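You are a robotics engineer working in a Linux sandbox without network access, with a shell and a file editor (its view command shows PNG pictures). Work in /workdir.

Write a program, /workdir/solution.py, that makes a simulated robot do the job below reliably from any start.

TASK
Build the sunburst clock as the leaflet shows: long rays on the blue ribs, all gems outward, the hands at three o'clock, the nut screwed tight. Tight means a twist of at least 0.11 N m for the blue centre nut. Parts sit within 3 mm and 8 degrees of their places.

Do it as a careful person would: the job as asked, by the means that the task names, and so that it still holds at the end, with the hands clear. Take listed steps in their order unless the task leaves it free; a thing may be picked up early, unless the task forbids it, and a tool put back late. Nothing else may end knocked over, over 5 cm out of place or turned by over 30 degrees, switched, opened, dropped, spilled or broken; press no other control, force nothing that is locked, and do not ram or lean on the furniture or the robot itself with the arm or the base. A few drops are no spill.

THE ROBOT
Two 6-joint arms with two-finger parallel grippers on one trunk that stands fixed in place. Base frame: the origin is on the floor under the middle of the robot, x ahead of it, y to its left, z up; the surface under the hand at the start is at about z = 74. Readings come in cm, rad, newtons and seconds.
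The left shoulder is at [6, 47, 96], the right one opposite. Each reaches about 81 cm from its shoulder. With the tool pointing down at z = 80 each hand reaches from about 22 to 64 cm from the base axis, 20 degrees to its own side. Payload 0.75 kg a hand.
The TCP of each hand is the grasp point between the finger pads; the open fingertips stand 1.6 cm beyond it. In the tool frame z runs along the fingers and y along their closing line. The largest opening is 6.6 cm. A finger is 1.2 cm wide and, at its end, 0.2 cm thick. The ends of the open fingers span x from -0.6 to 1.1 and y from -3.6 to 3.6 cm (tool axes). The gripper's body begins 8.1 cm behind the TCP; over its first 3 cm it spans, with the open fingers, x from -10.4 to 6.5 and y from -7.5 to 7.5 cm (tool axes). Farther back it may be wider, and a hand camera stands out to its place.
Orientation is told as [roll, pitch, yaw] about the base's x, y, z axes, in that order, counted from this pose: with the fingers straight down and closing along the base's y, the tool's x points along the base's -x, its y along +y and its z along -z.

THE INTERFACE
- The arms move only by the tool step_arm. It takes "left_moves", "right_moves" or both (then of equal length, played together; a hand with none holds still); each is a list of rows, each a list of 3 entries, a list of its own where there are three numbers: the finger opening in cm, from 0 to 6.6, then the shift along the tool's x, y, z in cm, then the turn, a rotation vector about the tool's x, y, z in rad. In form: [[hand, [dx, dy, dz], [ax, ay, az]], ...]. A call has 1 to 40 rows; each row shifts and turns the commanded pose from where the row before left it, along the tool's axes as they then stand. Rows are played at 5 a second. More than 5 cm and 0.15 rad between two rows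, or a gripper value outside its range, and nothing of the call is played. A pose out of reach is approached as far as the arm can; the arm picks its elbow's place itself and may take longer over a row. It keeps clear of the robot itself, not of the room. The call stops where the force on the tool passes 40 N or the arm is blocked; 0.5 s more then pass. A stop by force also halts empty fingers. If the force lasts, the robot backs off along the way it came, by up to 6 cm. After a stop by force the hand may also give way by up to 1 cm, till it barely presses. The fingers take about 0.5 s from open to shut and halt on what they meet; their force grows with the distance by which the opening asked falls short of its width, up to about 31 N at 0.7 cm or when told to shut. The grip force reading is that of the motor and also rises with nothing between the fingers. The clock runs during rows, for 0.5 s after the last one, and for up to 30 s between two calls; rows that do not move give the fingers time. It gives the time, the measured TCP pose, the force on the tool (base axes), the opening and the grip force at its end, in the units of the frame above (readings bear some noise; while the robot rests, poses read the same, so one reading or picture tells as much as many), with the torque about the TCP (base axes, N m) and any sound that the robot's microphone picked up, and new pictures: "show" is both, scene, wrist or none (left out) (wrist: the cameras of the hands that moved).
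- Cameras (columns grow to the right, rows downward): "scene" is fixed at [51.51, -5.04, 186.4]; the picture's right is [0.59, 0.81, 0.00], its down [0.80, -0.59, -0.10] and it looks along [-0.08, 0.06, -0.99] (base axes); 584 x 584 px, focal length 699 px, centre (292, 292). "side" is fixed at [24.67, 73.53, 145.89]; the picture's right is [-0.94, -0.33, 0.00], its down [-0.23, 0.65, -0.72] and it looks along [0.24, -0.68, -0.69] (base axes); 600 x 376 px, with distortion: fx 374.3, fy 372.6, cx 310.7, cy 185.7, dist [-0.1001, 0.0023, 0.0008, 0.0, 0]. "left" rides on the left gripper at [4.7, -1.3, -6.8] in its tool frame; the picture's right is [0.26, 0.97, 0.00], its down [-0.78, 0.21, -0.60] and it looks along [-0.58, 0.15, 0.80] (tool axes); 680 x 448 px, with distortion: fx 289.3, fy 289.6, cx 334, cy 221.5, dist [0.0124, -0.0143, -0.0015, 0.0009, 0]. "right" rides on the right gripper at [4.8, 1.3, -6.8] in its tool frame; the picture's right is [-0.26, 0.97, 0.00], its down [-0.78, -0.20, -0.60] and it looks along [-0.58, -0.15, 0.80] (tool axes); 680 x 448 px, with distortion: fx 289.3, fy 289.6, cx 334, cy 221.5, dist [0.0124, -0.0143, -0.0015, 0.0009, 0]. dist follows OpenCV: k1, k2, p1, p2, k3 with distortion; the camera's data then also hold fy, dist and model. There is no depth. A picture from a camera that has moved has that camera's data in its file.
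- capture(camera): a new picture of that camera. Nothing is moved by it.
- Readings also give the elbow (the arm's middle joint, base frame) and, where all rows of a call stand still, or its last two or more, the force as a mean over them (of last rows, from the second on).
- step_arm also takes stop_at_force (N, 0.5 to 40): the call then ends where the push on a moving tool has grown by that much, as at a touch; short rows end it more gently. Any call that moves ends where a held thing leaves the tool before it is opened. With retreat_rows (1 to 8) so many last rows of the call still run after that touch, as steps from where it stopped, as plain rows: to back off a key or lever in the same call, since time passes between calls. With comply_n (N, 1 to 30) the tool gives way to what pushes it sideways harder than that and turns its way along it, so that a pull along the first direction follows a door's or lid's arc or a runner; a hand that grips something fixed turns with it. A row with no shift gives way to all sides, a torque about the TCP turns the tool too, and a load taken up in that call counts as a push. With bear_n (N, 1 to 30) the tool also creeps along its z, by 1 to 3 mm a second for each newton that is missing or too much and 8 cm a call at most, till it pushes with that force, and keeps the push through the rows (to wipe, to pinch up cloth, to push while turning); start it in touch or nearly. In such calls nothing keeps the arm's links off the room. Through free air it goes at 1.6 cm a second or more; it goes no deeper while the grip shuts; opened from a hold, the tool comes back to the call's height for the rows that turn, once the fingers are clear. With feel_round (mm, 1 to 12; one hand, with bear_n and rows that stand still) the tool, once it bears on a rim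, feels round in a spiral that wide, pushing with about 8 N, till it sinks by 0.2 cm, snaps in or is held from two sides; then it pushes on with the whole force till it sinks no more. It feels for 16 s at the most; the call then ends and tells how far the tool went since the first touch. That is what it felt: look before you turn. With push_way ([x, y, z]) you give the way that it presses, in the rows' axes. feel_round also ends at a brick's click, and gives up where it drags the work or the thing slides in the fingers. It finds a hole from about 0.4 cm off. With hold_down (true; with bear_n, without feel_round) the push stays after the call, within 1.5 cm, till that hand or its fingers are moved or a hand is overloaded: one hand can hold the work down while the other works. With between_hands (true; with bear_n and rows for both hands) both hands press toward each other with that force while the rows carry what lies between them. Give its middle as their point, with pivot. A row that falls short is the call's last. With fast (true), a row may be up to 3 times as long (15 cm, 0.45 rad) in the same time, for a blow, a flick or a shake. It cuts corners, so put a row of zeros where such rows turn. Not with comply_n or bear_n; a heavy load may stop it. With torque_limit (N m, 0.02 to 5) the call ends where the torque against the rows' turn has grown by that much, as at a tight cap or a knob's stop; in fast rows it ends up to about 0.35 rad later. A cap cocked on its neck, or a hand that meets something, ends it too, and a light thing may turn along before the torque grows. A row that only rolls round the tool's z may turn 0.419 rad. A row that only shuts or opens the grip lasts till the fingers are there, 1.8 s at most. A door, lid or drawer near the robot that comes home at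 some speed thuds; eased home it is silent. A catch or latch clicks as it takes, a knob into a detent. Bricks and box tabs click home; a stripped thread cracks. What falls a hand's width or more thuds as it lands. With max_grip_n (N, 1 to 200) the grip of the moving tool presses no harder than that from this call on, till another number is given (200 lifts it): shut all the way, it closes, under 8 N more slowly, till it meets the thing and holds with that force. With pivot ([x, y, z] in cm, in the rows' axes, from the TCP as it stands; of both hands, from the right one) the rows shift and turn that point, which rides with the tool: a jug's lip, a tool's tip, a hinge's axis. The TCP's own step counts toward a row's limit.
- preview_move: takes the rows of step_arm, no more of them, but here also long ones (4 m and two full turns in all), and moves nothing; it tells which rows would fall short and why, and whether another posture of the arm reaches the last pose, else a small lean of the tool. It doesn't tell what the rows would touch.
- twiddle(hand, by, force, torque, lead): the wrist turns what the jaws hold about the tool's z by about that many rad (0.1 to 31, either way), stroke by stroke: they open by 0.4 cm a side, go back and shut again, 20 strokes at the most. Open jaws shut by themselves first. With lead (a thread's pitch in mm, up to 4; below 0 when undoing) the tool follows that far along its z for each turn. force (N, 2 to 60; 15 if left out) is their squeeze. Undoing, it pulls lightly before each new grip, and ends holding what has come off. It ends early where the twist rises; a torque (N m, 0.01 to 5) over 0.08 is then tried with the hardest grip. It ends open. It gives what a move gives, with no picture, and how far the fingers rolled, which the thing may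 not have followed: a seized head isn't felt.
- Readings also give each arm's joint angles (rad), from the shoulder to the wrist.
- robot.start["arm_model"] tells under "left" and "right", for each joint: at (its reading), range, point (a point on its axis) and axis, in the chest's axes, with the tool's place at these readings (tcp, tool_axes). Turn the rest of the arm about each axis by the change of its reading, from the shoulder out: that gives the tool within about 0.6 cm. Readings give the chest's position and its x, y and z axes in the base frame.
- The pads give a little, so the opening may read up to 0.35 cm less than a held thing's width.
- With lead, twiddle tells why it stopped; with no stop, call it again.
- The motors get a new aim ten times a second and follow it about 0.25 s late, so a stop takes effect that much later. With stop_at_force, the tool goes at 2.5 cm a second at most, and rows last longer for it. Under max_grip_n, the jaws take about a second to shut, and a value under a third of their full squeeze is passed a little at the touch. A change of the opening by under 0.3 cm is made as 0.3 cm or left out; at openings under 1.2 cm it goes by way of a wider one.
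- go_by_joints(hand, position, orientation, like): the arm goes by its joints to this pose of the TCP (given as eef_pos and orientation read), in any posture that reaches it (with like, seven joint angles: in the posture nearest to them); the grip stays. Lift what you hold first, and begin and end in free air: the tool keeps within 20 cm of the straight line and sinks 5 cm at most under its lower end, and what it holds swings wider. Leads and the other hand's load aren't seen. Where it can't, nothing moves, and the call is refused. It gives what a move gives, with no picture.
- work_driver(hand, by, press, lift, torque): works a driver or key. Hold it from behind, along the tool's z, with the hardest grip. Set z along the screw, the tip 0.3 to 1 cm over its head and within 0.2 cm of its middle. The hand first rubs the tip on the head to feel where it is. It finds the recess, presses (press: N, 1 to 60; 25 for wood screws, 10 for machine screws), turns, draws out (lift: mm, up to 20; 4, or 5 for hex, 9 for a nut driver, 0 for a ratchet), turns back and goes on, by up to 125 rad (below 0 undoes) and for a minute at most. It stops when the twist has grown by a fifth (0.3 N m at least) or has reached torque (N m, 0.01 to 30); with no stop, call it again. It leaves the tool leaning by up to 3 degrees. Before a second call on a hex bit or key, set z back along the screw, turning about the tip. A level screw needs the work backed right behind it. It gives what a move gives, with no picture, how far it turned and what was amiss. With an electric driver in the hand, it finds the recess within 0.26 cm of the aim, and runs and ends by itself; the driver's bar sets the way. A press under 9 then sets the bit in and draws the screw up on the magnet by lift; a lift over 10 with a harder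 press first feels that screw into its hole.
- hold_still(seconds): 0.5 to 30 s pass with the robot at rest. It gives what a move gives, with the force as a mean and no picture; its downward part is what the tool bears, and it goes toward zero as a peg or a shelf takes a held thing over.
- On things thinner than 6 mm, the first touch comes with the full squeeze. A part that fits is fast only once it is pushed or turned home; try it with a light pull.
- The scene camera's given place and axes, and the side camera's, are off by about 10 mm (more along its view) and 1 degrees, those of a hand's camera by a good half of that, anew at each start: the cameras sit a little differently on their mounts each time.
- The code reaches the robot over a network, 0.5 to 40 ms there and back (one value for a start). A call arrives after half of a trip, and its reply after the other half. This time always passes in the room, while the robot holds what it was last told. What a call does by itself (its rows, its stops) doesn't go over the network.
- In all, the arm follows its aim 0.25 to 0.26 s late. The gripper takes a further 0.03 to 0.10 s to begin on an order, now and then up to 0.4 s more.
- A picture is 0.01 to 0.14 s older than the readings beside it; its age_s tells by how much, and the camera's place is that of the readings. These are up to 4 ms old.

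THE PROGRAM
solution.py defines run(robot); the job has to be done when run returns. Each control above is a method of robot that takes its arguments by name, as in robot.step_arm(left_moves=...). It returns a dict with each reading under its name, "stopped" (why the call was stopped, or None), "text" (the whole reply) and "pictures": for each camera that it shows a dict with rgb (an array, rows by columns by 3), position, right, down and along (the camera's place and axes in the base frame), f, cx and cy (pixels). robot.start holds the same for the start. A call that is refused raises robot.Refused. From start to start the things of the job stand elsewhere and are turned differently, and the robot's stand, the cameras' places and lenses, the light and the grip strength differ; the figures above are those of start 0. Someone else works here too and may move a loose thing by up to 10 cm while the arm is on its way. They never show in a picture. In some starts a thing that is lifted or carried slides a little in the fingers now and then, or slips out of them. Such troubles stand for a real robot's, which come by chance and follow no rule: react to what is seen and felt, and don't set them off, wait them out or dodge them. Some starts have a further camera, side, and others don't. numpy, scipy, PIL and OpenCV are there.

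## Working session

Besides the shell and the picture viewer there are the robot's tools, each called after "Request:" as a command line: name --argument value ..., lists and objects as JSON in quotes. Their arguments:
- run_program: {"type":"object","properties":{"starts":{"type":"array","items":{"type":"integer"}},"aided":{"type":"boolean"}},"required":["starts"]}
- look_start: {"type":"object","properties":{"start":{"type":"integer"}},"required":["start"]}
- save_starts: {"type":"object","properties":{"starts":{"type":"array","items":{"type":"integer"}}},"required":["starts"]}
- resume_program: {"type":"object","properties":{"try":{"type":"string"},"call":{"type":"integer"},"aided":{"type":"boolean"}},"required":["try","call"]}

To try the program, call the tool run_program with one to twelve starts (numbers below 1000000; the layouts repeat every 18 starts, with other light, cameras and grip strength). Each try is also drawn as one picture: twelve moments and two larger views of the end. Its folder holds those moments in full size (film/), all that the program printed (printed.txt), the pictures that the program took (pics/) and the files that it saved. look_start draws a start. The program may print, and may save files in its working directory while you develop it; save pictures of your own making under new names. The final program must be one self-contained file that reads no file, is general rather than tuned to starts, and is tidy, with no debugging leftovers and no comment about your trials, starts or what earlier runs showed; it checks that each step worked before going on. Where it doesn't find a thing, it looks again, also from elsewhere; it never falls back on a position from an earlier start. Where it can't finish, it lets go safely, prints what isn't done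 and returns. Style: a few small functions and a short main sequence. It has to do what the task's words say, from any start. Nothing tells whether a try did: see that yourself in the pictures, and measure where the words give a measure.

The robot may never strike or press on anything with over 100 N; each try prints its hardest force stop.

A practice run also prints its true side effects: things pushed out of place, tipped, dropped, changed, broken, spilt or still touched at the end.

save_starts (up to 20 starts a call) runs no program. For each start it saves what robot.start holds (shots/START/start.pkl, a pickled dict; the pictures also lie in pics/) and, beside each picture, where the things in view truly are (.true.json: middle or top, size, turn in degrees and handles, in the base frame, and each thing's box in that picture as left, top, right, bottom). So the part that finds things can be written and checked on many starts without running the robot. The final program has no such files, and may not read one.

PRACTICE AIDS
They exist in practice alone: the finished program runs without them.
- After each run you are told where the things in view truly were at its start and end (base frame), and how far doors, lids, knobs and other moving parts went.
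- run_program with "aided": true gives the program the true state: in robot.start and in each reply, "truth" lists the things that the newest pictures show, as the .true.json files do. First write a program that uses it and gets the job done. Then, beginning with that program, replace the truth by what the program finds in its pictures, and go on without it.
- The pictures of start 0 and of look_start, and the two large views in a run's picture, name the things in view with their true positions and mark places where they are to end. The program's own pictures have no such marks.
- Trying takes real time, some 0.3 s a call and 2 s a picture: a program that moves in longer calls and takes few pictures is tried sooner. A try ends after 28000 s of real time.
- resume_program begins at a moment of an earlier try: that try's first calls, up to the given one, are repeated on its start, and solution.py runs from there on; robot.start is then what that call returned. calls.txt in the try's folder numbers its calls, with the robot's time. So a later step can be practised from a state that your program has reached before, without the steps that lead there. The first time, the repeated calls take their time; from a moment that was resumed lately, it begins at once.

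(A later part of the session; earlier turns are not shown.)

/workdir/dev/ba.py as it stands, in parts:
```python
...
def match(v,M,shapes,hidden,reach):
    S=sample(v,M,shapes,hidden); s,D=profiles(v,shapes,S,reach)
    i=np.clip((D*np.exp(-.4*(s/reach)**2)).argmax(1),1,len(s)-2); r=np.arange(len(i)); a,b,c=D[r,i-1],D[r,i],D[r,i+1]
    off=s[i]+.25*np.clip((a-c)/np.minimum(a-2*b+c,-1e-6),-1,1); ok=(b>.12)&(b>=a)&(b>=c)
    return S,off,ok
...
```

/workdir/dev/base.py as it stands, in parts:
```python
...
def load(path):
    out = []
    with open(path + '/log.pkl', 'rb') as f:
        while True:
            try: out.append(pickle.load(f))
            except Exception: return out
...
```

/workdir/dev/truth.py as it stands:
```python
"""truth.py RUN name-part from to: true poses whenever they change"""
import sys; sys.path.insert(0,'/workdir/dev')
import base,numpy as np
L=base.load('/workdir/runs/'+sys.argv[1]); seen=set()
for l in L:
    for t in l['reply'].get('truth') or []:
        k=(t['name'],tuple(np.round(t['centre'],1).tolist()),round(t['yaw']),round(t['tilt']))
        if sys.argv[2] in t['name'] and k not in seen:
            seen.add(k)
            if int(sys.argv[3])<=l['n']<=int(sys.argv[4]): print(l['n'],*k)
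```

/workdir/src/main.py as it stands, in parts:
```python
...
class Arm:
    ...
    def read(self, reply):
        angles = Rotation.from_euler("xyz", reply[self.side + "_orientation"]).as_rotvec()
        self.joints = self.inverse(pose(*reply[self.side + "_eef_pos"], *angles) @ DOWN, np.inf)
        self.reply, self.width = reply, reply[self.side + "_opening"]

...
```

```bash
cd /workdir; n=$(grep -n "route short ray \[ 2[56]" runs/030_start85/trace.txt | head -1 | cut -d: -f1); tail -n +$n runs/030_start85/trace.txt | grep -v " fit " | cut -c1-200 | head -70; python3 dev/truth.py 030_start85 "short ray" 200 590 | grep -- "-40\.\|-39\." | head
```

```text
[124 281s] route short ray [ 26.8  -40.11  75.62] right grip [-1.17  0.    1.22] tilt 0 to [ 3.93 -6.8 ] None
[126 290s]    located short ray [ 26.27 -40.51  74.61   0.04  -0.06 -90.47] tilt 0
[126 290s] route short ray [ 26.27 -40.51  74.61] right grip [-1.83  0.    1.22] tilt 0 to [ 3.93 -6.8 ] None
[128 297s]    located short ray [ 26.23 -40.5   74.59  -0.32  -0.51 -90.64] tilt 1
[129 298s]       glide right [ 26.25 -38.66  77.49] err mm [1.35 0.31 1.45] deg [-0.06 -0.21 -0.04] lag [4.4  5.32 2.25] F [-0.4, -0.6, 1.7]
[130 299s]       glide right [ 26.25 -38.66  77.09] err mm [-0.68 -0.28 -0.34] deg [-0.19 -0.03  0.04] lag [3.72 5.04 1.9 ] F [1.3, 0.7, 3.3]
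[136 305s] FEEL False [-0.19 -0.04  0.82] 13.7
[137 306s]    grip 0 1.18 [ 26.22 -38.7   76.61]
[139 309s]    grip 2.3 2.29 [ 24.96 -38.46  76.69]
[140 310s] SLID -1
[140 310s] NEXT short ray
[140 310s] route short ray [ 24.83 -40.48  74.59] right grip [-1.17  0.    1.22] tilt 0 to [ 3.93 -6.8 ] None
[142 317s]    located short ray [ 24.97 -40.34  74.63   0.02   0.12 -90.14] tilt 0
[142 317s] route short ray [ 24.97 -40.34  74.63] right grip [-1.17  0.    1.22] tilt 0 to [ 3.93 -6.8 ] None
[144 321s]    located short ray [ 25.01 -40.36  74.67   0.06   0.09 -90.07] tilt 0
[145 322s]       glide right [ 25.01 -39.19  77.59] err mm [ 2.59 -0.16  0.92] deg [ 0.04 -0.61 -0.39] lag [6.5  6.45 4.51] F [5.2, 0.5, -3.9]
[146 324s]       glide right [ 25.01 -39.19  77.19] err mm [-3.25 -1.32 -2.98] deg [-0.4   0.72 -0.01] lag [3.25 5.18 1.45] F [0.7, -0.4, 2.9]
[162 338s] FEEL False [-0.54 -0.15  0.5 ] 2.2
[163 340s]    grip 0 1.18 [ 24.52 -39.27  76.37]
[165 343s]    grip 2.3 2.29 [ 23.54 -39.04  76.63]
[166 344s] SLID -1
[166 344s] NEXT short ray
[166 344s] route short ray [ 23.61 -40.36  74.67] right grip [-1.83  0.    1.22] tilt 0 to [ 3.93 -6.8 ] None
[168 352s]    located short ray [ 23.55 -40.14  74.62  -0.16   0.04 -90.1 ] tilt 0
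[168 352s] route short ray [ 23.55 -40.14  74.62] right grip [-1.17  0.    1.22] tilt 0 to [ 3.93 -6.8 ] None
[168 352s] MISHAP the short ray cannot be taken from where it seemed to be
[169 354s]    grip 6.6 6.55 [ 21.76 -42.39  85.51]
[185 383s] parts 4 built nut(42.0,20.6,15) dial(50.3,-29.9,-165) minute hand(41.5,-43.4,0) hour hand(46.8,-48.9,30) short ray(33.5,31.4,65) short ray(34.0,23.4,0) short ray(34.5,-35.6,-150) short ray(
[191 406s] NEXT short ray
[191 406s] route short ray [33.54 31.37 75.62] left grip [-1.7  0.   1.3] tilt 6 to [-3.92  6.8 ] None
[193 414s]    located short ray [33.57 31.24 75.65 -0.06  0.02 64.75] tilt 0
[193 414s] route short ray [33.57 31.24 75.65] left grip [-1.7  0.   1.3] tilt 6 to [-3.92  6.8 ] None
[195 417s]    located short ray [33.56 31.17 75.63 -0.15 -0.37 64.84] tilt 0
[196 419s]       glide left [32.83 29.63 77.62] err mm [-1.16  0.45  0.4 ] deg [-0.13  0.09  0.11] lag [ 3.41 -3.23  2.07] F [1.3, -0.2, 1.6]
[197 420s]       glide left [32.83 29.63 76.92] err mm [-1.56  0.94 -0.81] deg [-0.05  0.3   0.04] lag [ 1.85 -2.3   1.25] F [-1.4, 0.7, 2.3]
[198 421s]    grip 0 1.2 [32.57 29.63 76.82]
[201 427s]       glide left [40.11 -1.42 80.51] err mm [ 1.32  0.56 -1.12] deg [0.04 0.   0.56] lag [ 1.9  -1.57  0.42] F [1.8, -3.2, 1.5]
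[202 428s]       glide left [40.11 -1.42 79.91] err mm [-0.47  2.16 -2.5 ] deg [0.38 0.2  0.17] lag [ 1.42  0.57 -2.07] F [-5.8, 9.6, 0.7]
[203 430s]       stage goal 0.40 err mm [-0.53  1.7 ] h 0.77 F [-6.8, 10.9, 5.5]
[204 433s]       stage goal -0.03 err mm [-3.11  3.1 ] h 0.71 F [6.2, -8.3, -0.9]
[205 436s]       stage goal -0.09 err mm [-4.2   2.17] h 0.71 F [7.4, -11.3, 1.5]
[206 439s]       stage goal -0.09 err mm [ 0.37 -0.43] h 0.13 F [-8.2, 9.3, 3.8]
[206 439s]    lower 0.13 span 57.0
[207 441s]    grip 2.3 2.31 [40.14 -1.36 78.88]
[209 443s] BUILT short ray 5 1.5
[209 443s] NEXT short ray
[209 443s] route short ray [34.29 18.37 75.62] left grip [-1.04  0.    1.23] tilt 6 to [-6.8   3.92] None
[211 446s]    located short ray [34.16 18.34 75.62 -0.11 -0.1  -2.15] tilt 0
[211 446s] route short ray [34.16 18.34 75.62] left grip [-1.04  0.    1.23] tilt 6 to [-6.8   3.92] None
[213 449s]    located short ray [34.16 18.35 75.61  0.09 -0.48 -2.5 ] tilt 0
[214 450s]       glide left [33.11 18.4  77.53] err mm [-0.3  -0.53 -0.05] deg [-0.32 -0.16 -0.33] lag [ 4.48 -2.54  2.03] F [1.0, -0.7, 2.7]
[215 451s]       glide left [33.11 18.4  76.83] err mm [-2.09  1.07 -0.22] deg [ 0.2   0.35 -0.25] lag [ 2.41 -1.46  1.79] F [-1.5, -0.4, 2.4]
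[216 452s]    grip 0 1.2 [32.91 18.54 76.75]
[218 460s] MISHAP the short ray has slid too far in the hand
[221 472s]       glide left [30.18  3.23 77.46] err mm [1.08 0.29 0.24] deg [0.15 0.03 0.02] lag [ 4.87 -1.23  1.61] F [1.5, -1.5, 1.9]
[222 473s]       glide left [30.18  3.23 76.66] err mm [1.28 0.19 0.62] deg [ 0.15  0.03 -0.08] lag [ 6.15 -1.04  2.23] F [-0.1, -0.1, 5.0]
[223 475s]    grip 2.3 2.31 [30.33  3.3  76.73]
[224 477s] PUT DOWN short ray [30.19  4.48 75.62]
[226 483s] parts 5 built nut(42.1,20.6,15) minute hand(41.6,-43.4,0) hour hand(47.1,-48.9,30) dial(50.6,-30.1,-170) short ray(34.1,23.4,0) short ray(34.6,-35.6,-150) short ray(28.1,-28.9,-85) short ra
[226 483s] NEXT short ray
[226 483s] route short ray [ 34.55 -35.64  75.62] right grip [-1.83  0.    1.22] tilt 0 to [ 3.93 -6.8 ] None
[228 489s]    located short ray [  34.24  -35.65   75.64   -0.07    0.01 -147.55] tilt 0
[228 489s] route short ray [ 34.24 -35.65  75.64] right grip [-1.83  0.    1.22] tilt 0 to [ 3.93 -6.8 ] None
[229 491s]    rebase [ 0.5  -0.29  1.41  0.7   0.58  0.11]
[230 491s]    located short ray [  34.24  -35.64   75.68   -0.45    0.04 -147.62] tilt 0
[231 493s]       glide right [ 35.79 -34.66  77.59] err mm [-0.63 -1.14 -2.52] deg [-0.02 -0.   -0.38] lag [-0.63 -1.14 -2.52] F [2.2, 0.6, 2.5]
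[232 494s]       glide right [ 35.79 -34.66  76.89] err mm [-3.33 -0.66 -1.16] deg [-0.29  0.64 -0.08] lag [-3.94 -1.8  -3.68] F [-1.8, -0.4, 3.4]
[233 495s]    grip 0 1.2 [ 35.6  -34.62  76.72]
[236 501s]       glide right [ 46.06 -12.09  80.38] err mm [2.79 0.68 2.48] deg [ 0.44 -0.46 -0.37] lag [-0.08 -2.8  -4.33] F [0.6, 0.3, 1.8]
[237 502s]       glide right [ 46.06 -12.09  79.78] err mm [-0.41 -0.14 -0.57] deg [ 0.04 -0.04 -0.15] lag [-0.5  -2.97 -4.87] F [0.9, 1.6, 2.4]
```

```bash
cd /workdir; python3 - <<'EOF'
import sys; sys.path.insert(0,'/workdir/dev')
import base, numpy as np
L=base.load('/workdir/runs/030_start85')
for l in L[128:168]:
    r=l['reply']
    if 'right_eef_pos' in r and l['call']=='step_arm': print(l['n'],np.round(r['right_eef_pos'],2),r['right_orientation'],r['right_wrist_force'],r['right_opening'],np.round(r['right_joint angles'],2), [x for x in r['text'].split('\n') if 'reach' in x or 'stop' in x])
EOF
python3 dev/fv.py 4 1 340 224 030_start85 128 142 144 168; grep -n "slid too far" -B3 runs/030_start85/trace.txt | cut -c1-200
```

```text
129 [ 26.79 -38.42  77.67] [-0.024, -0.013, 1.565] [-0.4, -0.6, 1.7] 2.67 [ 0.39  0.13  0.    2.6   0.    0.39 -1.18] []
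130 [ 26.59 -38.49  77.09] [-0.021, -0.01, 1.566] [1.3, 0.7, 3.3] 2.67 [ 0.39  0.15  0.    2.6   0.    0.37 -1.18] []
131 [ 26.55 -38.48  76.99] [-0.021, -0.01, 1.566] [1.7, 0.2, 3.5] 2.67 [ 0.39  0.15  0.    2.6   0.    0.36 -1.18] []
132 [ 26.53 -38.47  76.92] [-0.021, -0.01, 1.566] [0.2, 0.5, 3.6] 2.67 [ 0.39  0.16  0.    2.6   0.    0.36 -1.18] []
133 [ 26.5  -38.48  76.83] [-0.019, -0.01, 1.566] [0.7, 1.7, 3.7] 2.67 [ 0.39  0.16  0.    2.6   0.    0.36 -1.18] []
134 [ 26.5  -38.5   76.75] [-0.019, -0.01, 1.566] [0.8, 1.1, 3.3] 2.67 [ 0.39  0.16  0.    2.6   0.    0.35 -1.18] []
135 [ 26.46 -38.51  76.65] [-0.017, -0.01, 1.565] [-0.1, -1.0, 7.8] 2.65 [ 0.39  0.17  0.    2.6   0.    0.35 -1.18] []
136 [ 26.47 -38.51  76.64] [-0.019, -0.01, 1.565] [-0.7, -1.5, 13.7] 2.62 [ 0.39  0.17  0.    2.6   0.    0.35 -1.18] []
137 [ 26.64 -38.52  76.64] [-0.024, -0.012, 1.564] [0.3, -0.6, 9.9] 1.18 [ 0.39  0.17  0.    2.6   0.    0.34 -1.18] []
138 [ 25.41 -38.35  76.71] [-0.023, -0.016, 1.574] [5.2, 1.6, -4.5] 1.18 [ 0.41  0.15  0.    2.64  0.01  0.33 -1.17] []
139 [ 25.38 -38.27  76.73] [-0.024, -0.017, 1.573] [3.7, 2.5, -3.8] 2.29 [ 0.42  0.14  0.    2.64  0.02  0.33 -1.17] []
140 [ 24.78 -38.38  80.51] [-0.017, -0.017, 1.573] [1.1, 0.7, -5.3] 2.29 [ 0.42 -0.04  0.    2.64  0.02  0.52 -1.17] []
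141 [ 29.44 -37.32  84.  ] [-0.074, 0.044, -1.573] [0.5, -0.5, 3.4] 6.55 [0.34 0.   0.   2.39 0.09 0.8  1.84] []
143 [ 25.98 -38.3   77.99] [-0.07, 0.049, -1.562] [1.3, 1.2, 3.4] 2.65 [0.35 0.13 0.   2.57 0.15 0.5  1.78] []
145 [ 25.69 -39.02  77.72] [0.03, 0.024, -1.573] [5.2, 0.5, -3.9] 2.65 [0.37 0.1  0.   2.64 0.04 0.37 1.91] []
146 [ 25.11 -39.14  76.92] [0.007, 0.016, -1.567] [0.7, -0.4, 2.9] 2.65 [0.38 0.13 0.   2.65 0.04 0.35 1.91] []
147 [ 25.01 -39.15  76.81] [0.003, 0.014, -1.567] [0.3, 0.0, 3.2] 2.65 [0.38 0.14 0.   2.65 0.04 0.35 1.91] []
148 [ 25.   -39.16  76.81] [0.003, 0.014, -1.566] [0.1, -0.8, 2.8] 2.65 [0.38 0.14 0.   2.65 0.04 0.35 1.91] []
149 [ 25.   -39.14  76.65] [0.003, 0.014, -1.566] [0.8, -0.3, 2.2] 2.65 [0.38 0.14 0.   2.65 0.04 0.34 1.91] []
150 [ 24.98 -39.13  76.51] [0.003, 0.014, -1.566] [-0.8, -0.1, 3.9] 2.65 [0.38 0.15 0.   2.65 0.04 0.33 1.91] []
151 [ 24.98 -39.14  76.48] [0.003, 0.014, -1.566] [0.2, 0.2, 3.4] 2.65 [0.38 0.15 0.   2.65 0.04 0.33 1.91] []
152 [ 24.97 -39.14  76.46] [0.003, 0.014, -1.566] [-0.4, -0.3, 2.4] 2.65 [0.38 0.15 0.   2.65 0.04 0.33 1.91] []
153 [ 24.95 -39.14  76.45] [0.003, 0.014, -1.566] [0.2, -0.2, 2.8] 2.65 [0.38 0.15 0.   2.65 0.04 0.33 1.91] []
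154 [ 24.95 -39.14  76.45] [0.002, 0.012, -1.565] [0.0, 0.4, 2.8] 2.65 [0.38 0.15 0.   2.65 0.04 0.33 1.91] []
155 [ 24.94 -39.15  76.44] [0.002, 0.012, -1.565] [0.0, -0.8, 2.9] 2.65 [0.38 0.15 0.   2.65 0.04 0.33 1.91] []
156 [ 24.93 -39.15  76.44] [0.002, 0.012, -1.565] [-0.3, 0.4, 3.6] 2.65 [0.38 0.15 0.   2.65 0.04 0.33 1.91] []
157 [ 24.93 -39.15  76.44] [0.002, 0.012, -1.565] [0.1, 0.0, 2.0] 2.65 [0.38 0.15 0.   2.65 0.04 0.33 1.91] []
158 [ 24.92 -39.15  76.43] [0.002, 0.012, -1.565] [-0.1, -0.3, 2.6] 2.65 [0.38 0.15 0.   2.65 0.04 0.33 1.91] []
159 [ 24.92 -39.15  76.43] [0.002, 0.012, -1.565] [0.3, 0.0, 3.3] 2.65 [0.38 0.15 0.   2.65 0.04 0.33 1.91] []
160 [ 24.91 -39.15  76.43] [0.002, 0.012, -1.565] [0.7, 0.4, 3.5] 2.65 [0.38 0.16 0.   2.65 0.04 0.33 1.91] []
161 [ 24.91 -39.16  76.42] [0.002, 0.012, -1.565] [-0.5, 0.3, 2.5] 2.65 [0.38 0.16 0.   2.65 0.04 0.33 1.91] []
162 [ 24.9  -39.16  76.42] [0.002, 0.012, -1.565] [-0.2, -0.6, 2.2] 2.65 [0.38 0.16 0.   2.65 0.04 0.33 1.91] []
163 [ 24.96 -39.1   76.4 ] [0.005, 0.016, -1.566] [0.3, 0.4, 5.3] 1.18 [0.38 0.16 0.   2.65 0.04 0.32 1.91] []
164 [ 23.98 -38.92  76.64] [0.018, 0.019, -1.562] [4.5, 1.2, -5.3] 1.18 [0.41 0.12 0.   2.69 0.04 0.3  1.94] []
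165 [ 23.97 -38.87  76.66] [0.017, 0.023, -1.562] [4.0, 2.3, -4.9] 2.29 [0.41 0.12 0.   2.69 0.05 0.3  1.92] []
166 [ 23.37 -39.04  80.42] [0.012, 0.023, -1.564] [1.5, 0.0, -5.6] 2.29 [ 0.41 -0.08  0.    2.69  0.03  0.5   1.95] []
167 [ 22.21 -41.94  85.53] [0.07, -0.051, 1.58] [0.1, 0.0, 3.1] 6.55 [ 0.23 -0.31  0.    2.65  0.09  0.86 -1.41] []
462-[216 452s]    grip 0 1.2 [32.91 18.54 76.75]
463-[218 460s]       fit look_at_held held 1 sup 0.30/0.30 sc 54 at [38.29 -3.62 80.48] moved [ 0.06 -0.07 -0.03 -0.1  -0.59 -2.75]
464-[218 460s]       fit look_at_held held 1 sup 0.47/0.47 sc 60 at [38.39 -3.64 80.57] moved [ 0.17 -0.1  -0.11 -0.3  -3.06 -1.95]
465:[218 460s] MISHAP the short ray has slid too far in the hand
```

View /workdir/pics/m.png

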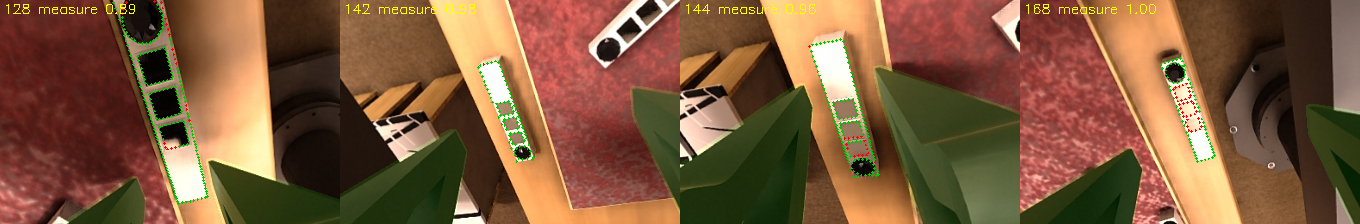

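```bash
cd /workdir; for s in 59 58 80 85 65 70; do echo == $s; grep "MISHAP\|REJECT\|DRAG\|TIGHT\|!!\|NOT LOC" runs/030_start$s/trace.txt | cut -c1-150 | head -14; grep " lower " runs/030_start$s/trace.txt | awk '{printf "%s ", $4}'; echo; grep "fit_next .* hand" runs/030_start$s/trace.txt | cut -c1-170;  python3 dev/truth.py 030_start$s "minute hand" 380 900 | awk '{printf "%s:%s ", $1,$(NF-1)}'; echo; done; python3 dev/fv.py 3 1.3 340 260 030_start85 218 201 030_start59 131
```

```text
== 59
[325 742s]    NOT LOCATED dial [  54.16  -24.81   75.05    0.33    0.16 -117.72] tilt 0
[325 742s] MISHAP the dial cannot be taken from where it seemed to be
[773 1553s] DRAG 7.6
[786 1584s] DRAG 6.4
[799 1616s] DRAG 5.3
[799 1616s] TIGHT True
0.17 0.03 0.17 1.18 0.39 0.25 0.04 0.18 0.09 0.04 0.21 0.21 0.48 0.08 0.15 0.05 0.05 0.07 0.09 
[378 867s]       fit fit_next hour hand 1 sup 0.78/0.78 sc 59 at [48.88 -1.46 79.73] moved [ 0.02 -0.04 -0.09 -0.24 -2.21  1.64]
[398 914s]       fit fit_next minute hand 1 sup 0.89/0.89 sc 128 at [48.8  -1.32 80.65] moved [ 0.01  0.04 -0.07  0.04  2.34  3.99]
385:-89 386:170 387:-91 389:-90 390:-90 391:-89 392:-90 393:-90 394:-90 395:-85 396:-85 453:-95 467:-94 471:-94 479:-94 480:-94 503:-89 504:-88 534:-88 539:-89 556:-89 570:-89 576:-90 577:-90 581:-90 587:-90 623:-90 653:-90 714:-90 736:-91 744:-92 745:-93 746:-93 747:-94 748:-95 756:-96 757:-97 758:-99 764:-98 779:-96 
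== 58
[498 1125s]    NOT LOCATED nut [ 53.03 -11.45  82.06   0.    -0.42  -0.87] tilt 0
[500 1129s]    NOT LOCATED nut [ 53.03 -11.45  82.06   0.    -0.42  -0.87] tilt 0
[500 1129s] MISHAP the nut cannot be taken from where it seemed to be
[788 1582s] DRAG 7.8
[801 1613s] DRAG 6.9
[814 1643s] DRAG 5.8
[827 1674s] DRAG 5.0
[827 1674s] TIGHT True
0.14 0.09 0.03 0.15 0.04 0.05 0.38 0.45 0.26 0.14 0.71 0.08 0.26 0.62 0.13 0.45 0.26 0.63 0.09 0.13 0.09 0.15 0.27 0.07 
[434 989s]       fit fit_next hour hand 1 sup 0.69/0.69 sc 60 at [ 53.24 -11.51  79.67] moved [ 0.01 -0.04 -0.1  -0.02  0.11  2.25]
[455 1034s]       fit fit_next minute hand 1 sup 0.90/0.90 sc 138 at [ 53.29 -11.44  80.63] moved [ 0.04  0.07 -0.05  0.11  2.22  3.09]
441:-90 442:177 443:-90 445:-90 446:-90 447:-90 448:-90 449:-90 450:-90 451:-90 452:-86 453:-87 480:-92 494:-90 526:-90 547:-90 561:-90 563:-90 566:-90 596:-91 602:-91 635:-91 646:-90 663:-90 664:-90 670:-90 672:-91 680:-90 681:-96 682:-97 683:-96 685:-98 687:-97 688:-97 689:-96 690:-97 691:-98 702:-92 703:-92 733:-91 765:-91 766:-92 768:-93 769:-94 771:-95 773:-98 774:-99 807:-96 820:-95 821:-95 
== 80
[86 193s]    NOT LOCATED long ray [53.88 33.49 75.46 -0.18  0.04 -0.93] tilt 0
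[86 193s] MISHAP the long ray cannot be taken from where it seemed to be
[565 1036s] DRAG 5.5
[579 1069s] DRAG 4.7
[579 1069s] TIGHT True
0.20 0.13 0.13 0.06 0.28 0.06 0.12 0.16 0.28 0.21 0.10 0.16 0.07 0.09 0.27 0.10 
[308 629s]       fit fit_next hour hand 1 sup 0.64/0.64 sc 60 at [43.63  3.51 79.68] moved [-0.05  0.03 -0.   -0.24  0.15  2.57]
[329 680s]       fit fit_next minute hand 1 sup 0.95/0.95 sc 123 at [43.57  3.53 80.56] moved [-0.01  0.   -0.03 -0.47  2.9   2.66]
383:-89 384:-89 433:-90 459:-90 460:-90 486:-90 537:-91 544:-91 546:-92 547:-93 548:-94 550:-95 556:-95 557:-96 570:-95 
== 85
[168 352s] MISHAP the short ray cannot be taken from where it seemed to be
[218 460s] MISHAP the short ray has slid too far in the hand
[327 675s] MISHAP the short ray cannot be taken from where it seemed to be
[361 760s] MISHAP the short ray cannot be taken from where it seemed to be
[369 783s] MISHAP the short ray cannot be taken from where it seemed to be
[377 806s] MISHAP the short ray cannot be taken from where it seemed to be
[406 885s]    NOT LOCATED short ray [ 57.65  45.5   74.62  -0.18   0.   -90.24] tilt 0
[410 892s]    NOT LOCATED short ray~ [ 55.78  46.11  74.58 -11.98   0.55  86.4 ] tilt 11
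[410 892s] MISHAP the short ray cannot be taken from where it seemed to be
[418 913s] MISHAP the short ray cannot be taken from where it seemed to be
[426 936s] MISHAP the short ray cannot be taken from where it seemed to be
[433 954s] !! step_arm None ["right hand out of reach, approached as far as the arm can: row 11 (row 11: the arm would meet the robot's body; short by
[433 954s] MISHAP a pose is out of reach
[460 1026s]    NOT LOCATED short ray [  54.45   43.     76.33    8.66    1.14 -177.69] tilt 6
0.02 0.07 0.20 0.21 0.13 0.28 0.25 0.15 0.59 0.15 0.56 0.19 0.48 0.15 

== 65
[132 263s]    NOT LOCATED short ray [39.86 29.01 75.48 -0.05  0.02 -1.62] tilt 0
[132 263s] MISHAP the short ray cannot be taken from where it seemed to be
[648 1165s] DRAG 9.0
[661 1196s] DRAG 8.0
[674 1226s] DRAG 7.0
[687 1257s] DRAG 6.2
[687 1257s] TIGHT True
0.22 0.20 0.14 0.22 0.04 0.04 0.28 0.05 0.09 0.02 0.13 0.26 0.17 0.14 0.22 0.18 
[327 681s]       fit fit_next hour hand 1 sup 0.86/0.86 sc 76 at [49.22  4.16 79.59] moved [ 0.    0.02 -0.09 -0.15  1.41  3.88]
[348 724s]       fit fit_next minute hand 1 sup 0.77/0.77 sc 107 at [49.2   4.13 80.54] moved [-0.1   0.13 -0.04 -0.17 -0.5   4.89]
390:-88 391:-89 395:-89 404:-93 409:-93 412:-92 432:-92 446:-92 448:-92 460:-91 474:-90 479:-91 503:-91 516:-91 535:-91 572:-90 617:-93 619:-94 620:-95 621:-96 629:-97 630:-98 631:-99 640:-100 641:-100 679:-97 680:-95 681:-95 
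== 70
[680 1261s] DRAG 6.9
[693 1292s] DRAG 6.7
[706 1323s] DRAG 6.6
[719 1354s] DRAG 5.9
[719 1354s] TIGHT True
0.14 0.15 0.04 0.09 0.21 0.07 0.13 0.03 0.14 0.27 0.07 0.58 0.05 0.11 0.05 0.07 0.18 
[327 708s]       fit fit_next hour hand 1 sup 0.83/0.83 sc 73 at [48.59 -1.3  79.88] moved [-0.06 -0.02 -0.04 -0.78 -0.79  2.21]
[346 747s]       fit fit_next minute hand 1 sup 0.89/0.89 sc 125 at [48.56 -1.33 80.78] moved [-0.03  0.01 -0.04  0.18  2.36  4.53]
387:-90 388:-90 401:-91 405:-91 407:-91 413:-90 439:-90 441:-91 569:-89 570:-96 571:-96 574:-97 575:-97 576:-97 577:-95 595:-94 608:-94 621:-93 626:-93 637:-94 641:-96 647:-96 648:-96 649:-97 650:-98 652:-99 654:-99 686:-96 712:-96 713:-96 714:-96 Traceback (most recent call last):
  File "/workdir/dev/fv.py", line 25, in <module>
    if a.isdigit(): F=[max([f for f in r.fits if f['n']==int(a)],key=lambda f:f['score'])]
                       ~~~^^^^^^^^^^^^^^^^^^^^^^^^^^^^^^^^^^^^^^^^^^^^^^^^^^^^^^^^^^^^^^^
ValueError: max() iterable argument is empty
```

View /workdir/pics/m.png

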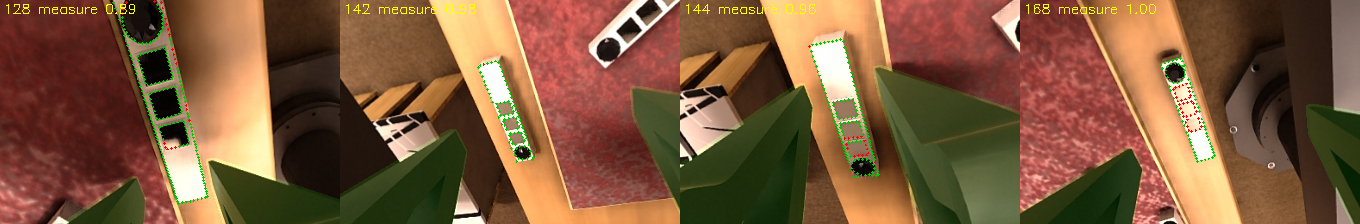

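```bash
cd /workdir; cat > /tmp/n1.py <<'EOF'
import sys,re; sys.path.insert(0,'/workdir/dev')
import base, numpy as np
for run in sys.argv[1:]:
    L=base.load('/workdir/runs/'+run); T=open(f'/workdir/runs/{run}/trace.txt').read().split('\n')
    ev={}
    for t in T:
        m=re.match(r'\[(\d+) .*turn j6 (\S+)/(\S+) torque (\S+)',t)
        if m: ev[int(m[1])]=f'j6 {np.degrees(float(m[2])):.0f}/{np.degrees(float(m[3])):.0f} T {m[4]}'
        m=re.match(r'\[(\d+) .*(DRAG.*|screw \w+|grip \S+ \S+)',t)
        if m: ev[int(m[1])]=ev.get(int(m[1]),'')+' '+m[2]
    first=min(n for n in ev if 'screw True' in ev[n]); print(run)
    for l in L[first-22:]:
        tr=l['reply'].get('truth') or []
        if isinstance(tr,dict): tr=tr.get('things',[])
        d={t['name']:t for t in tr}
        s=' '.join(f"{k.split()[-2]} {d[k]['yaw']:.0f}" for k in ('blue centre nut','minute hand','hour hand') if k in d)
        if l['n'] in ev or s: print('  ',l['n'],ev.get(l['n'],''),'|',s)
EOF
python3 /tmp/n1.py 030_start65 030_start59 | head -190
```

```text
030_start65
   609  grip 3.55 3.54 | centre 142 minute -91 hour 179
   610  | centre 142 minute -91 hour 179
   611  | centre 142 minute -91 hour 179
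   612  | centre 142 minute -91 hour 179
   613  | centre 142 minute -91 hour 179
   614  grip 0 2.3 | centre 140 minute -91 hour 179
   615 j6 -53/-53 T -0.00 | centre 126 minute -92 hour 179
   616 j6 -38/-37 T 0.00 | centre 111 minute -92 hour 178
   617 j6 -21/-21 T -0.02 | centre 96 minute -93 hour 178
   618 j6 -5/-3 T 0.11 | centre 82 minute -93 hour 177
   619 j6 13/14 T 0.06 | centre 66 minute -94 hour 176
   620 j6 30/32 T 0.16 | centre 52 minute -95 hour 175
   621 j6 45/48 T 0.12 | centre 38 minute -96 hour 175
   622 j6 61/62 T 0.19 screw False | centre 25 minute -96 hour 174
   623  grip 3.55 3.52 | centre 25 minute -96 hour 174
   624  | centre 25 minute -96 hour 174
   625  | centre 25 minute -96 hour 174
   626  | centre 25 minute -96 hour 174
   627  | centre 25 minute -96 hour 174
   628  grip 0 2.3 | centre 25 minute -96 hour 174
   629 j6 -54/-53 T 0.25 | centre 23 minute -97 hour 174
   630 j6 -39/-37 T 0.18 | centre 11 minute -98 hour 173
   631 j6 -22/-20 T 0.18 screw True | centre 9 minute -99 hour 171
   632  grip 3.55 3.52 | centre 9 minute -99 hour 171
   633  | centre 9 minute -99 hour 171
   634  | centre 9 minute -99 hour 171
   635  | centre 9 minute -99 hour 171
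   636  | centre 9 minute -99 hour 171
   637  grip 0 2.32 | centre 9 minute -99 hour 171
   638 j6 -53/-52 T 0.07 | centre 9 minute -99 hour 171
   639 j6 -37/-36 T 0.21 | centre 7 minute -99 hour 171
   640 j6 -21/-19 T 0.24 | centre 1 minute -100 hour 170
   641 j6 -3/-1 T 0.19 screw True | centre 1 minute -100 hour 170
   642  grip 3.55 3.54 | centre 1 minute -100 hour 170
   643  | centre 1 minute -100 hour 170
   644  | centre 1 minute -100 hour 170
   645  | centre 1 minute -100 hour 170
   646  | centre 1 minute -100 hour 170
   647  | centre 1 minute -100 hour 170
   648  DRAG 9.0 | centre 1 minute -100 hour 170
   649  | centre 1 minute -100 hour 170
   650  | centre 1 minute -100 hour 170
   651  | centre 1 minute -100 hour 170
   652  | centre 1 minute -100 hour 170
   653  grip 0 2.32 | centre 1 minute -100 hour 170
   654 j6 -67/-68 T -0.04 screw False | centre 1 minute -100 hour 171
   655  grip 3.55 3.59 | centre 2 minute -99 hour 171
   656  | centre 2 minute -99 hour 171
   657  | centre 2 minute -99 hour 171
   658  | centre 2 minute -99 hour 171
   659  | centre 2 minute -99 hour 171
   660  | centre 2 minute -99 hour 171
   661  DRAG 8.0 | centre 2 minute -99 hour 171
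   662  | centre 2 minute -99 hour 171
   663  | centre 2 minute -99 hour 171
   664  | centre 2 minute -99 hour 171
   665  | centre 2 minute -99 hour 171
   666  grip 0 2.32 | centre 2 minute -99 hour 171
   667 j6 -74/-75 T -0.13 screw False | centre 5 minute -97 hour 174
   668  grip 3.55 3.54 | centre 5 minute -96 hour 174
   669  | centre 5 minute -96 hour 174
   670  | centre 5 minute -96 hour 174
   671  | centre 5 minute -96 hour 174
   672  | centre 5 minute -96 hour 174
   673  | centre 5 minute -96 hour 174
   674  DRAG 7.0 | centre 5 minute -96 hour 174
   675  | centre 5 minute -96 hour 174
   676  | centre 5 minute -96 hour 174
   677  | centre 5 minute -96 hour 174
   678  | centre 5 minute -96 hour 174
   679  grip 0 2.32 | centre 4 minute -97 hour 174
   680 j6 -83/-84 T -0.17 screw False | centre 6 minute -95 hour 175
   681  grip 3.55 3.59 | centre 6 minute -95 hour 175
   682  | centre 6 minute -95 hour 175
   683  | centre 6 minute -95 hour 175
   684  | centre 6 minute -95 hour 175
   685  | centre 6 minute -95 hour 175
   686  | centre 6 minute -95 hour 175
   687  DRAG 6.2 | centre 6 minute -95 hour 175
   688  grip 6.6 6.58 | centre 6 minute -95 hour 175
   689  | centre 6 minute -95 hour 175
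   690  | centre 6 minute -95 hour 175
030_start59
   736 j6 39/40 T 0.05 | centre 127 minute -91 hour 179
   737 j6 55/56 T 0.09 screw False | centre 112 minute -91 hour 179
   738  grip 3.55 3.55 | centre 112 minute -91 hour 179
   739  | centre 112 minute -91 hour 179
   740  | centre 112 minute -91 hour 179
   741  | centre 112 minute -91 hour 179
   742  | centre 112 minute -91 hour 179
   743  grip 0 2.19 | centre 111 minute -91 hour 179
   744 j6 -37/-37 T 0.04 | centre 97 minute -92 hour 178
   745 j6 -19/-18 T 0.10 | centre 82 minute -93 hour 178
   746 j6 1/1 T 0.00 | centre 67 minute -93 hour 177
   747 j6 21/21 T 0.07 | centre 52 minute -94 hour 176
   748 j6 38/39 T 0.19 | centre 39 minute -95 hour 176
   749 j6 53/55 T 0.28 screw False | centre 24 minute -95 hour 175
   750  grip 3.55 3.59 | centre 24 minute -95 hour 175
   751  | centre 24 minute -95 hour 175
   752  | centre 24 minute -95 hour 175
   753  | centre 24 minute -95 hour 175
   754  | centre 24 minute -95 hour 175
   755  grip 0 2.23 | centre 24 minute -95 hour 175
   756 j6 -38/-37 T 0.30 | centre 12 minute -96 hour 174
   757 j6 -20/-18 T 0.28 | centre 1 minute -97 hour 174
   758 j6 0/2 T 0.23 screw True | centre -1 minute -99 hour 172
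   759  grip 3.55 3.5 | centre -2 minute -99 hour 172
   760  | centre -2 minute -99 hour 172
   761  | centre -2 minute -99 hour 172
   762  | centre -2 minute -99 hour 172
   763  | centre -2 minute -99 hour 172
   764  grip 0 2.31 | centre -1 minute -98 hour 172
   765 j6 -35/-35 T 0.01 | centre -2 minute -99 hour 172
   766 j6 -18/-17 T 0.34 screw True | centre -6 minute -99 hour 171
   767  grip 3.55 3.57 | centre -6 minute -99 hour 171
   768  | centre -6 minute -99 hour 171
   769  | centre -6 minute -99 hour 171
   770  | centre -6 minute -99 hour 171
   771  | centre -6 minute -99 hour 171
   772  | centre -6 minute -99 hour 171
   773  DRAG 7.6 | centre -6 minute -99 hour 171
   774  | centre -6 minute -99 hour 171
   775  | centre -6 minute -99 hour 171
   776  | centre -6 minute -99 hour 171
   777  | centre -6 minute -99 hour 171
   778  grip 0 2.3 | centre -6 minute -99 hour 172
   779 j6 -50/-52 T -0.22 screw False | centre 5 minute -96 hour 175
   780  grip 3.55 3.6 | centre 5 minute -96 hour 175
   781  | centre 5 minute -96 hour 175
   782  | centre 5 minute -96 hour 175
   783  | centre 5 minute -96 hour 175
   784  | centre 5 minute -96 hour 175
   785  | centre 5 minute -96 hour 175
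   786  DRAG 6.4 | centre 5 minute -96 hour 175
   787  | centre 5 minute -96 hour 175
   788  | centre 5 minute -96 hour 175
   789  | centre 5 minute -96 hour 175
   790  | centre 5 minute -96 hour 175
   791  grip 0 2.23 | centre 5 minute -96 hour 175
   792 j6 -61/-62 T -0.11 screw False | centre 26 minute -94 hour 176
   793  grip 3.55 3.52 | centre 27 minute -94 hour 176
   794  | centre 27 minute -94 hour 176
   795  | centre 27 minute -94 hour 176
   796  | centre 27 minute -94 hour 176
   797  | centre 27 minute -94 hour 176
   798  | centre 27 minute -94 hour 176
   799  DRAG 5.3 | centre 27 minute -94 hour 176
   800  grip 6.6 6.6 | centre 27 minute -94 hour 176
   801  | centre 27 minute -94 hour 176
   802  | centre 27 minute -94 hour 176
```

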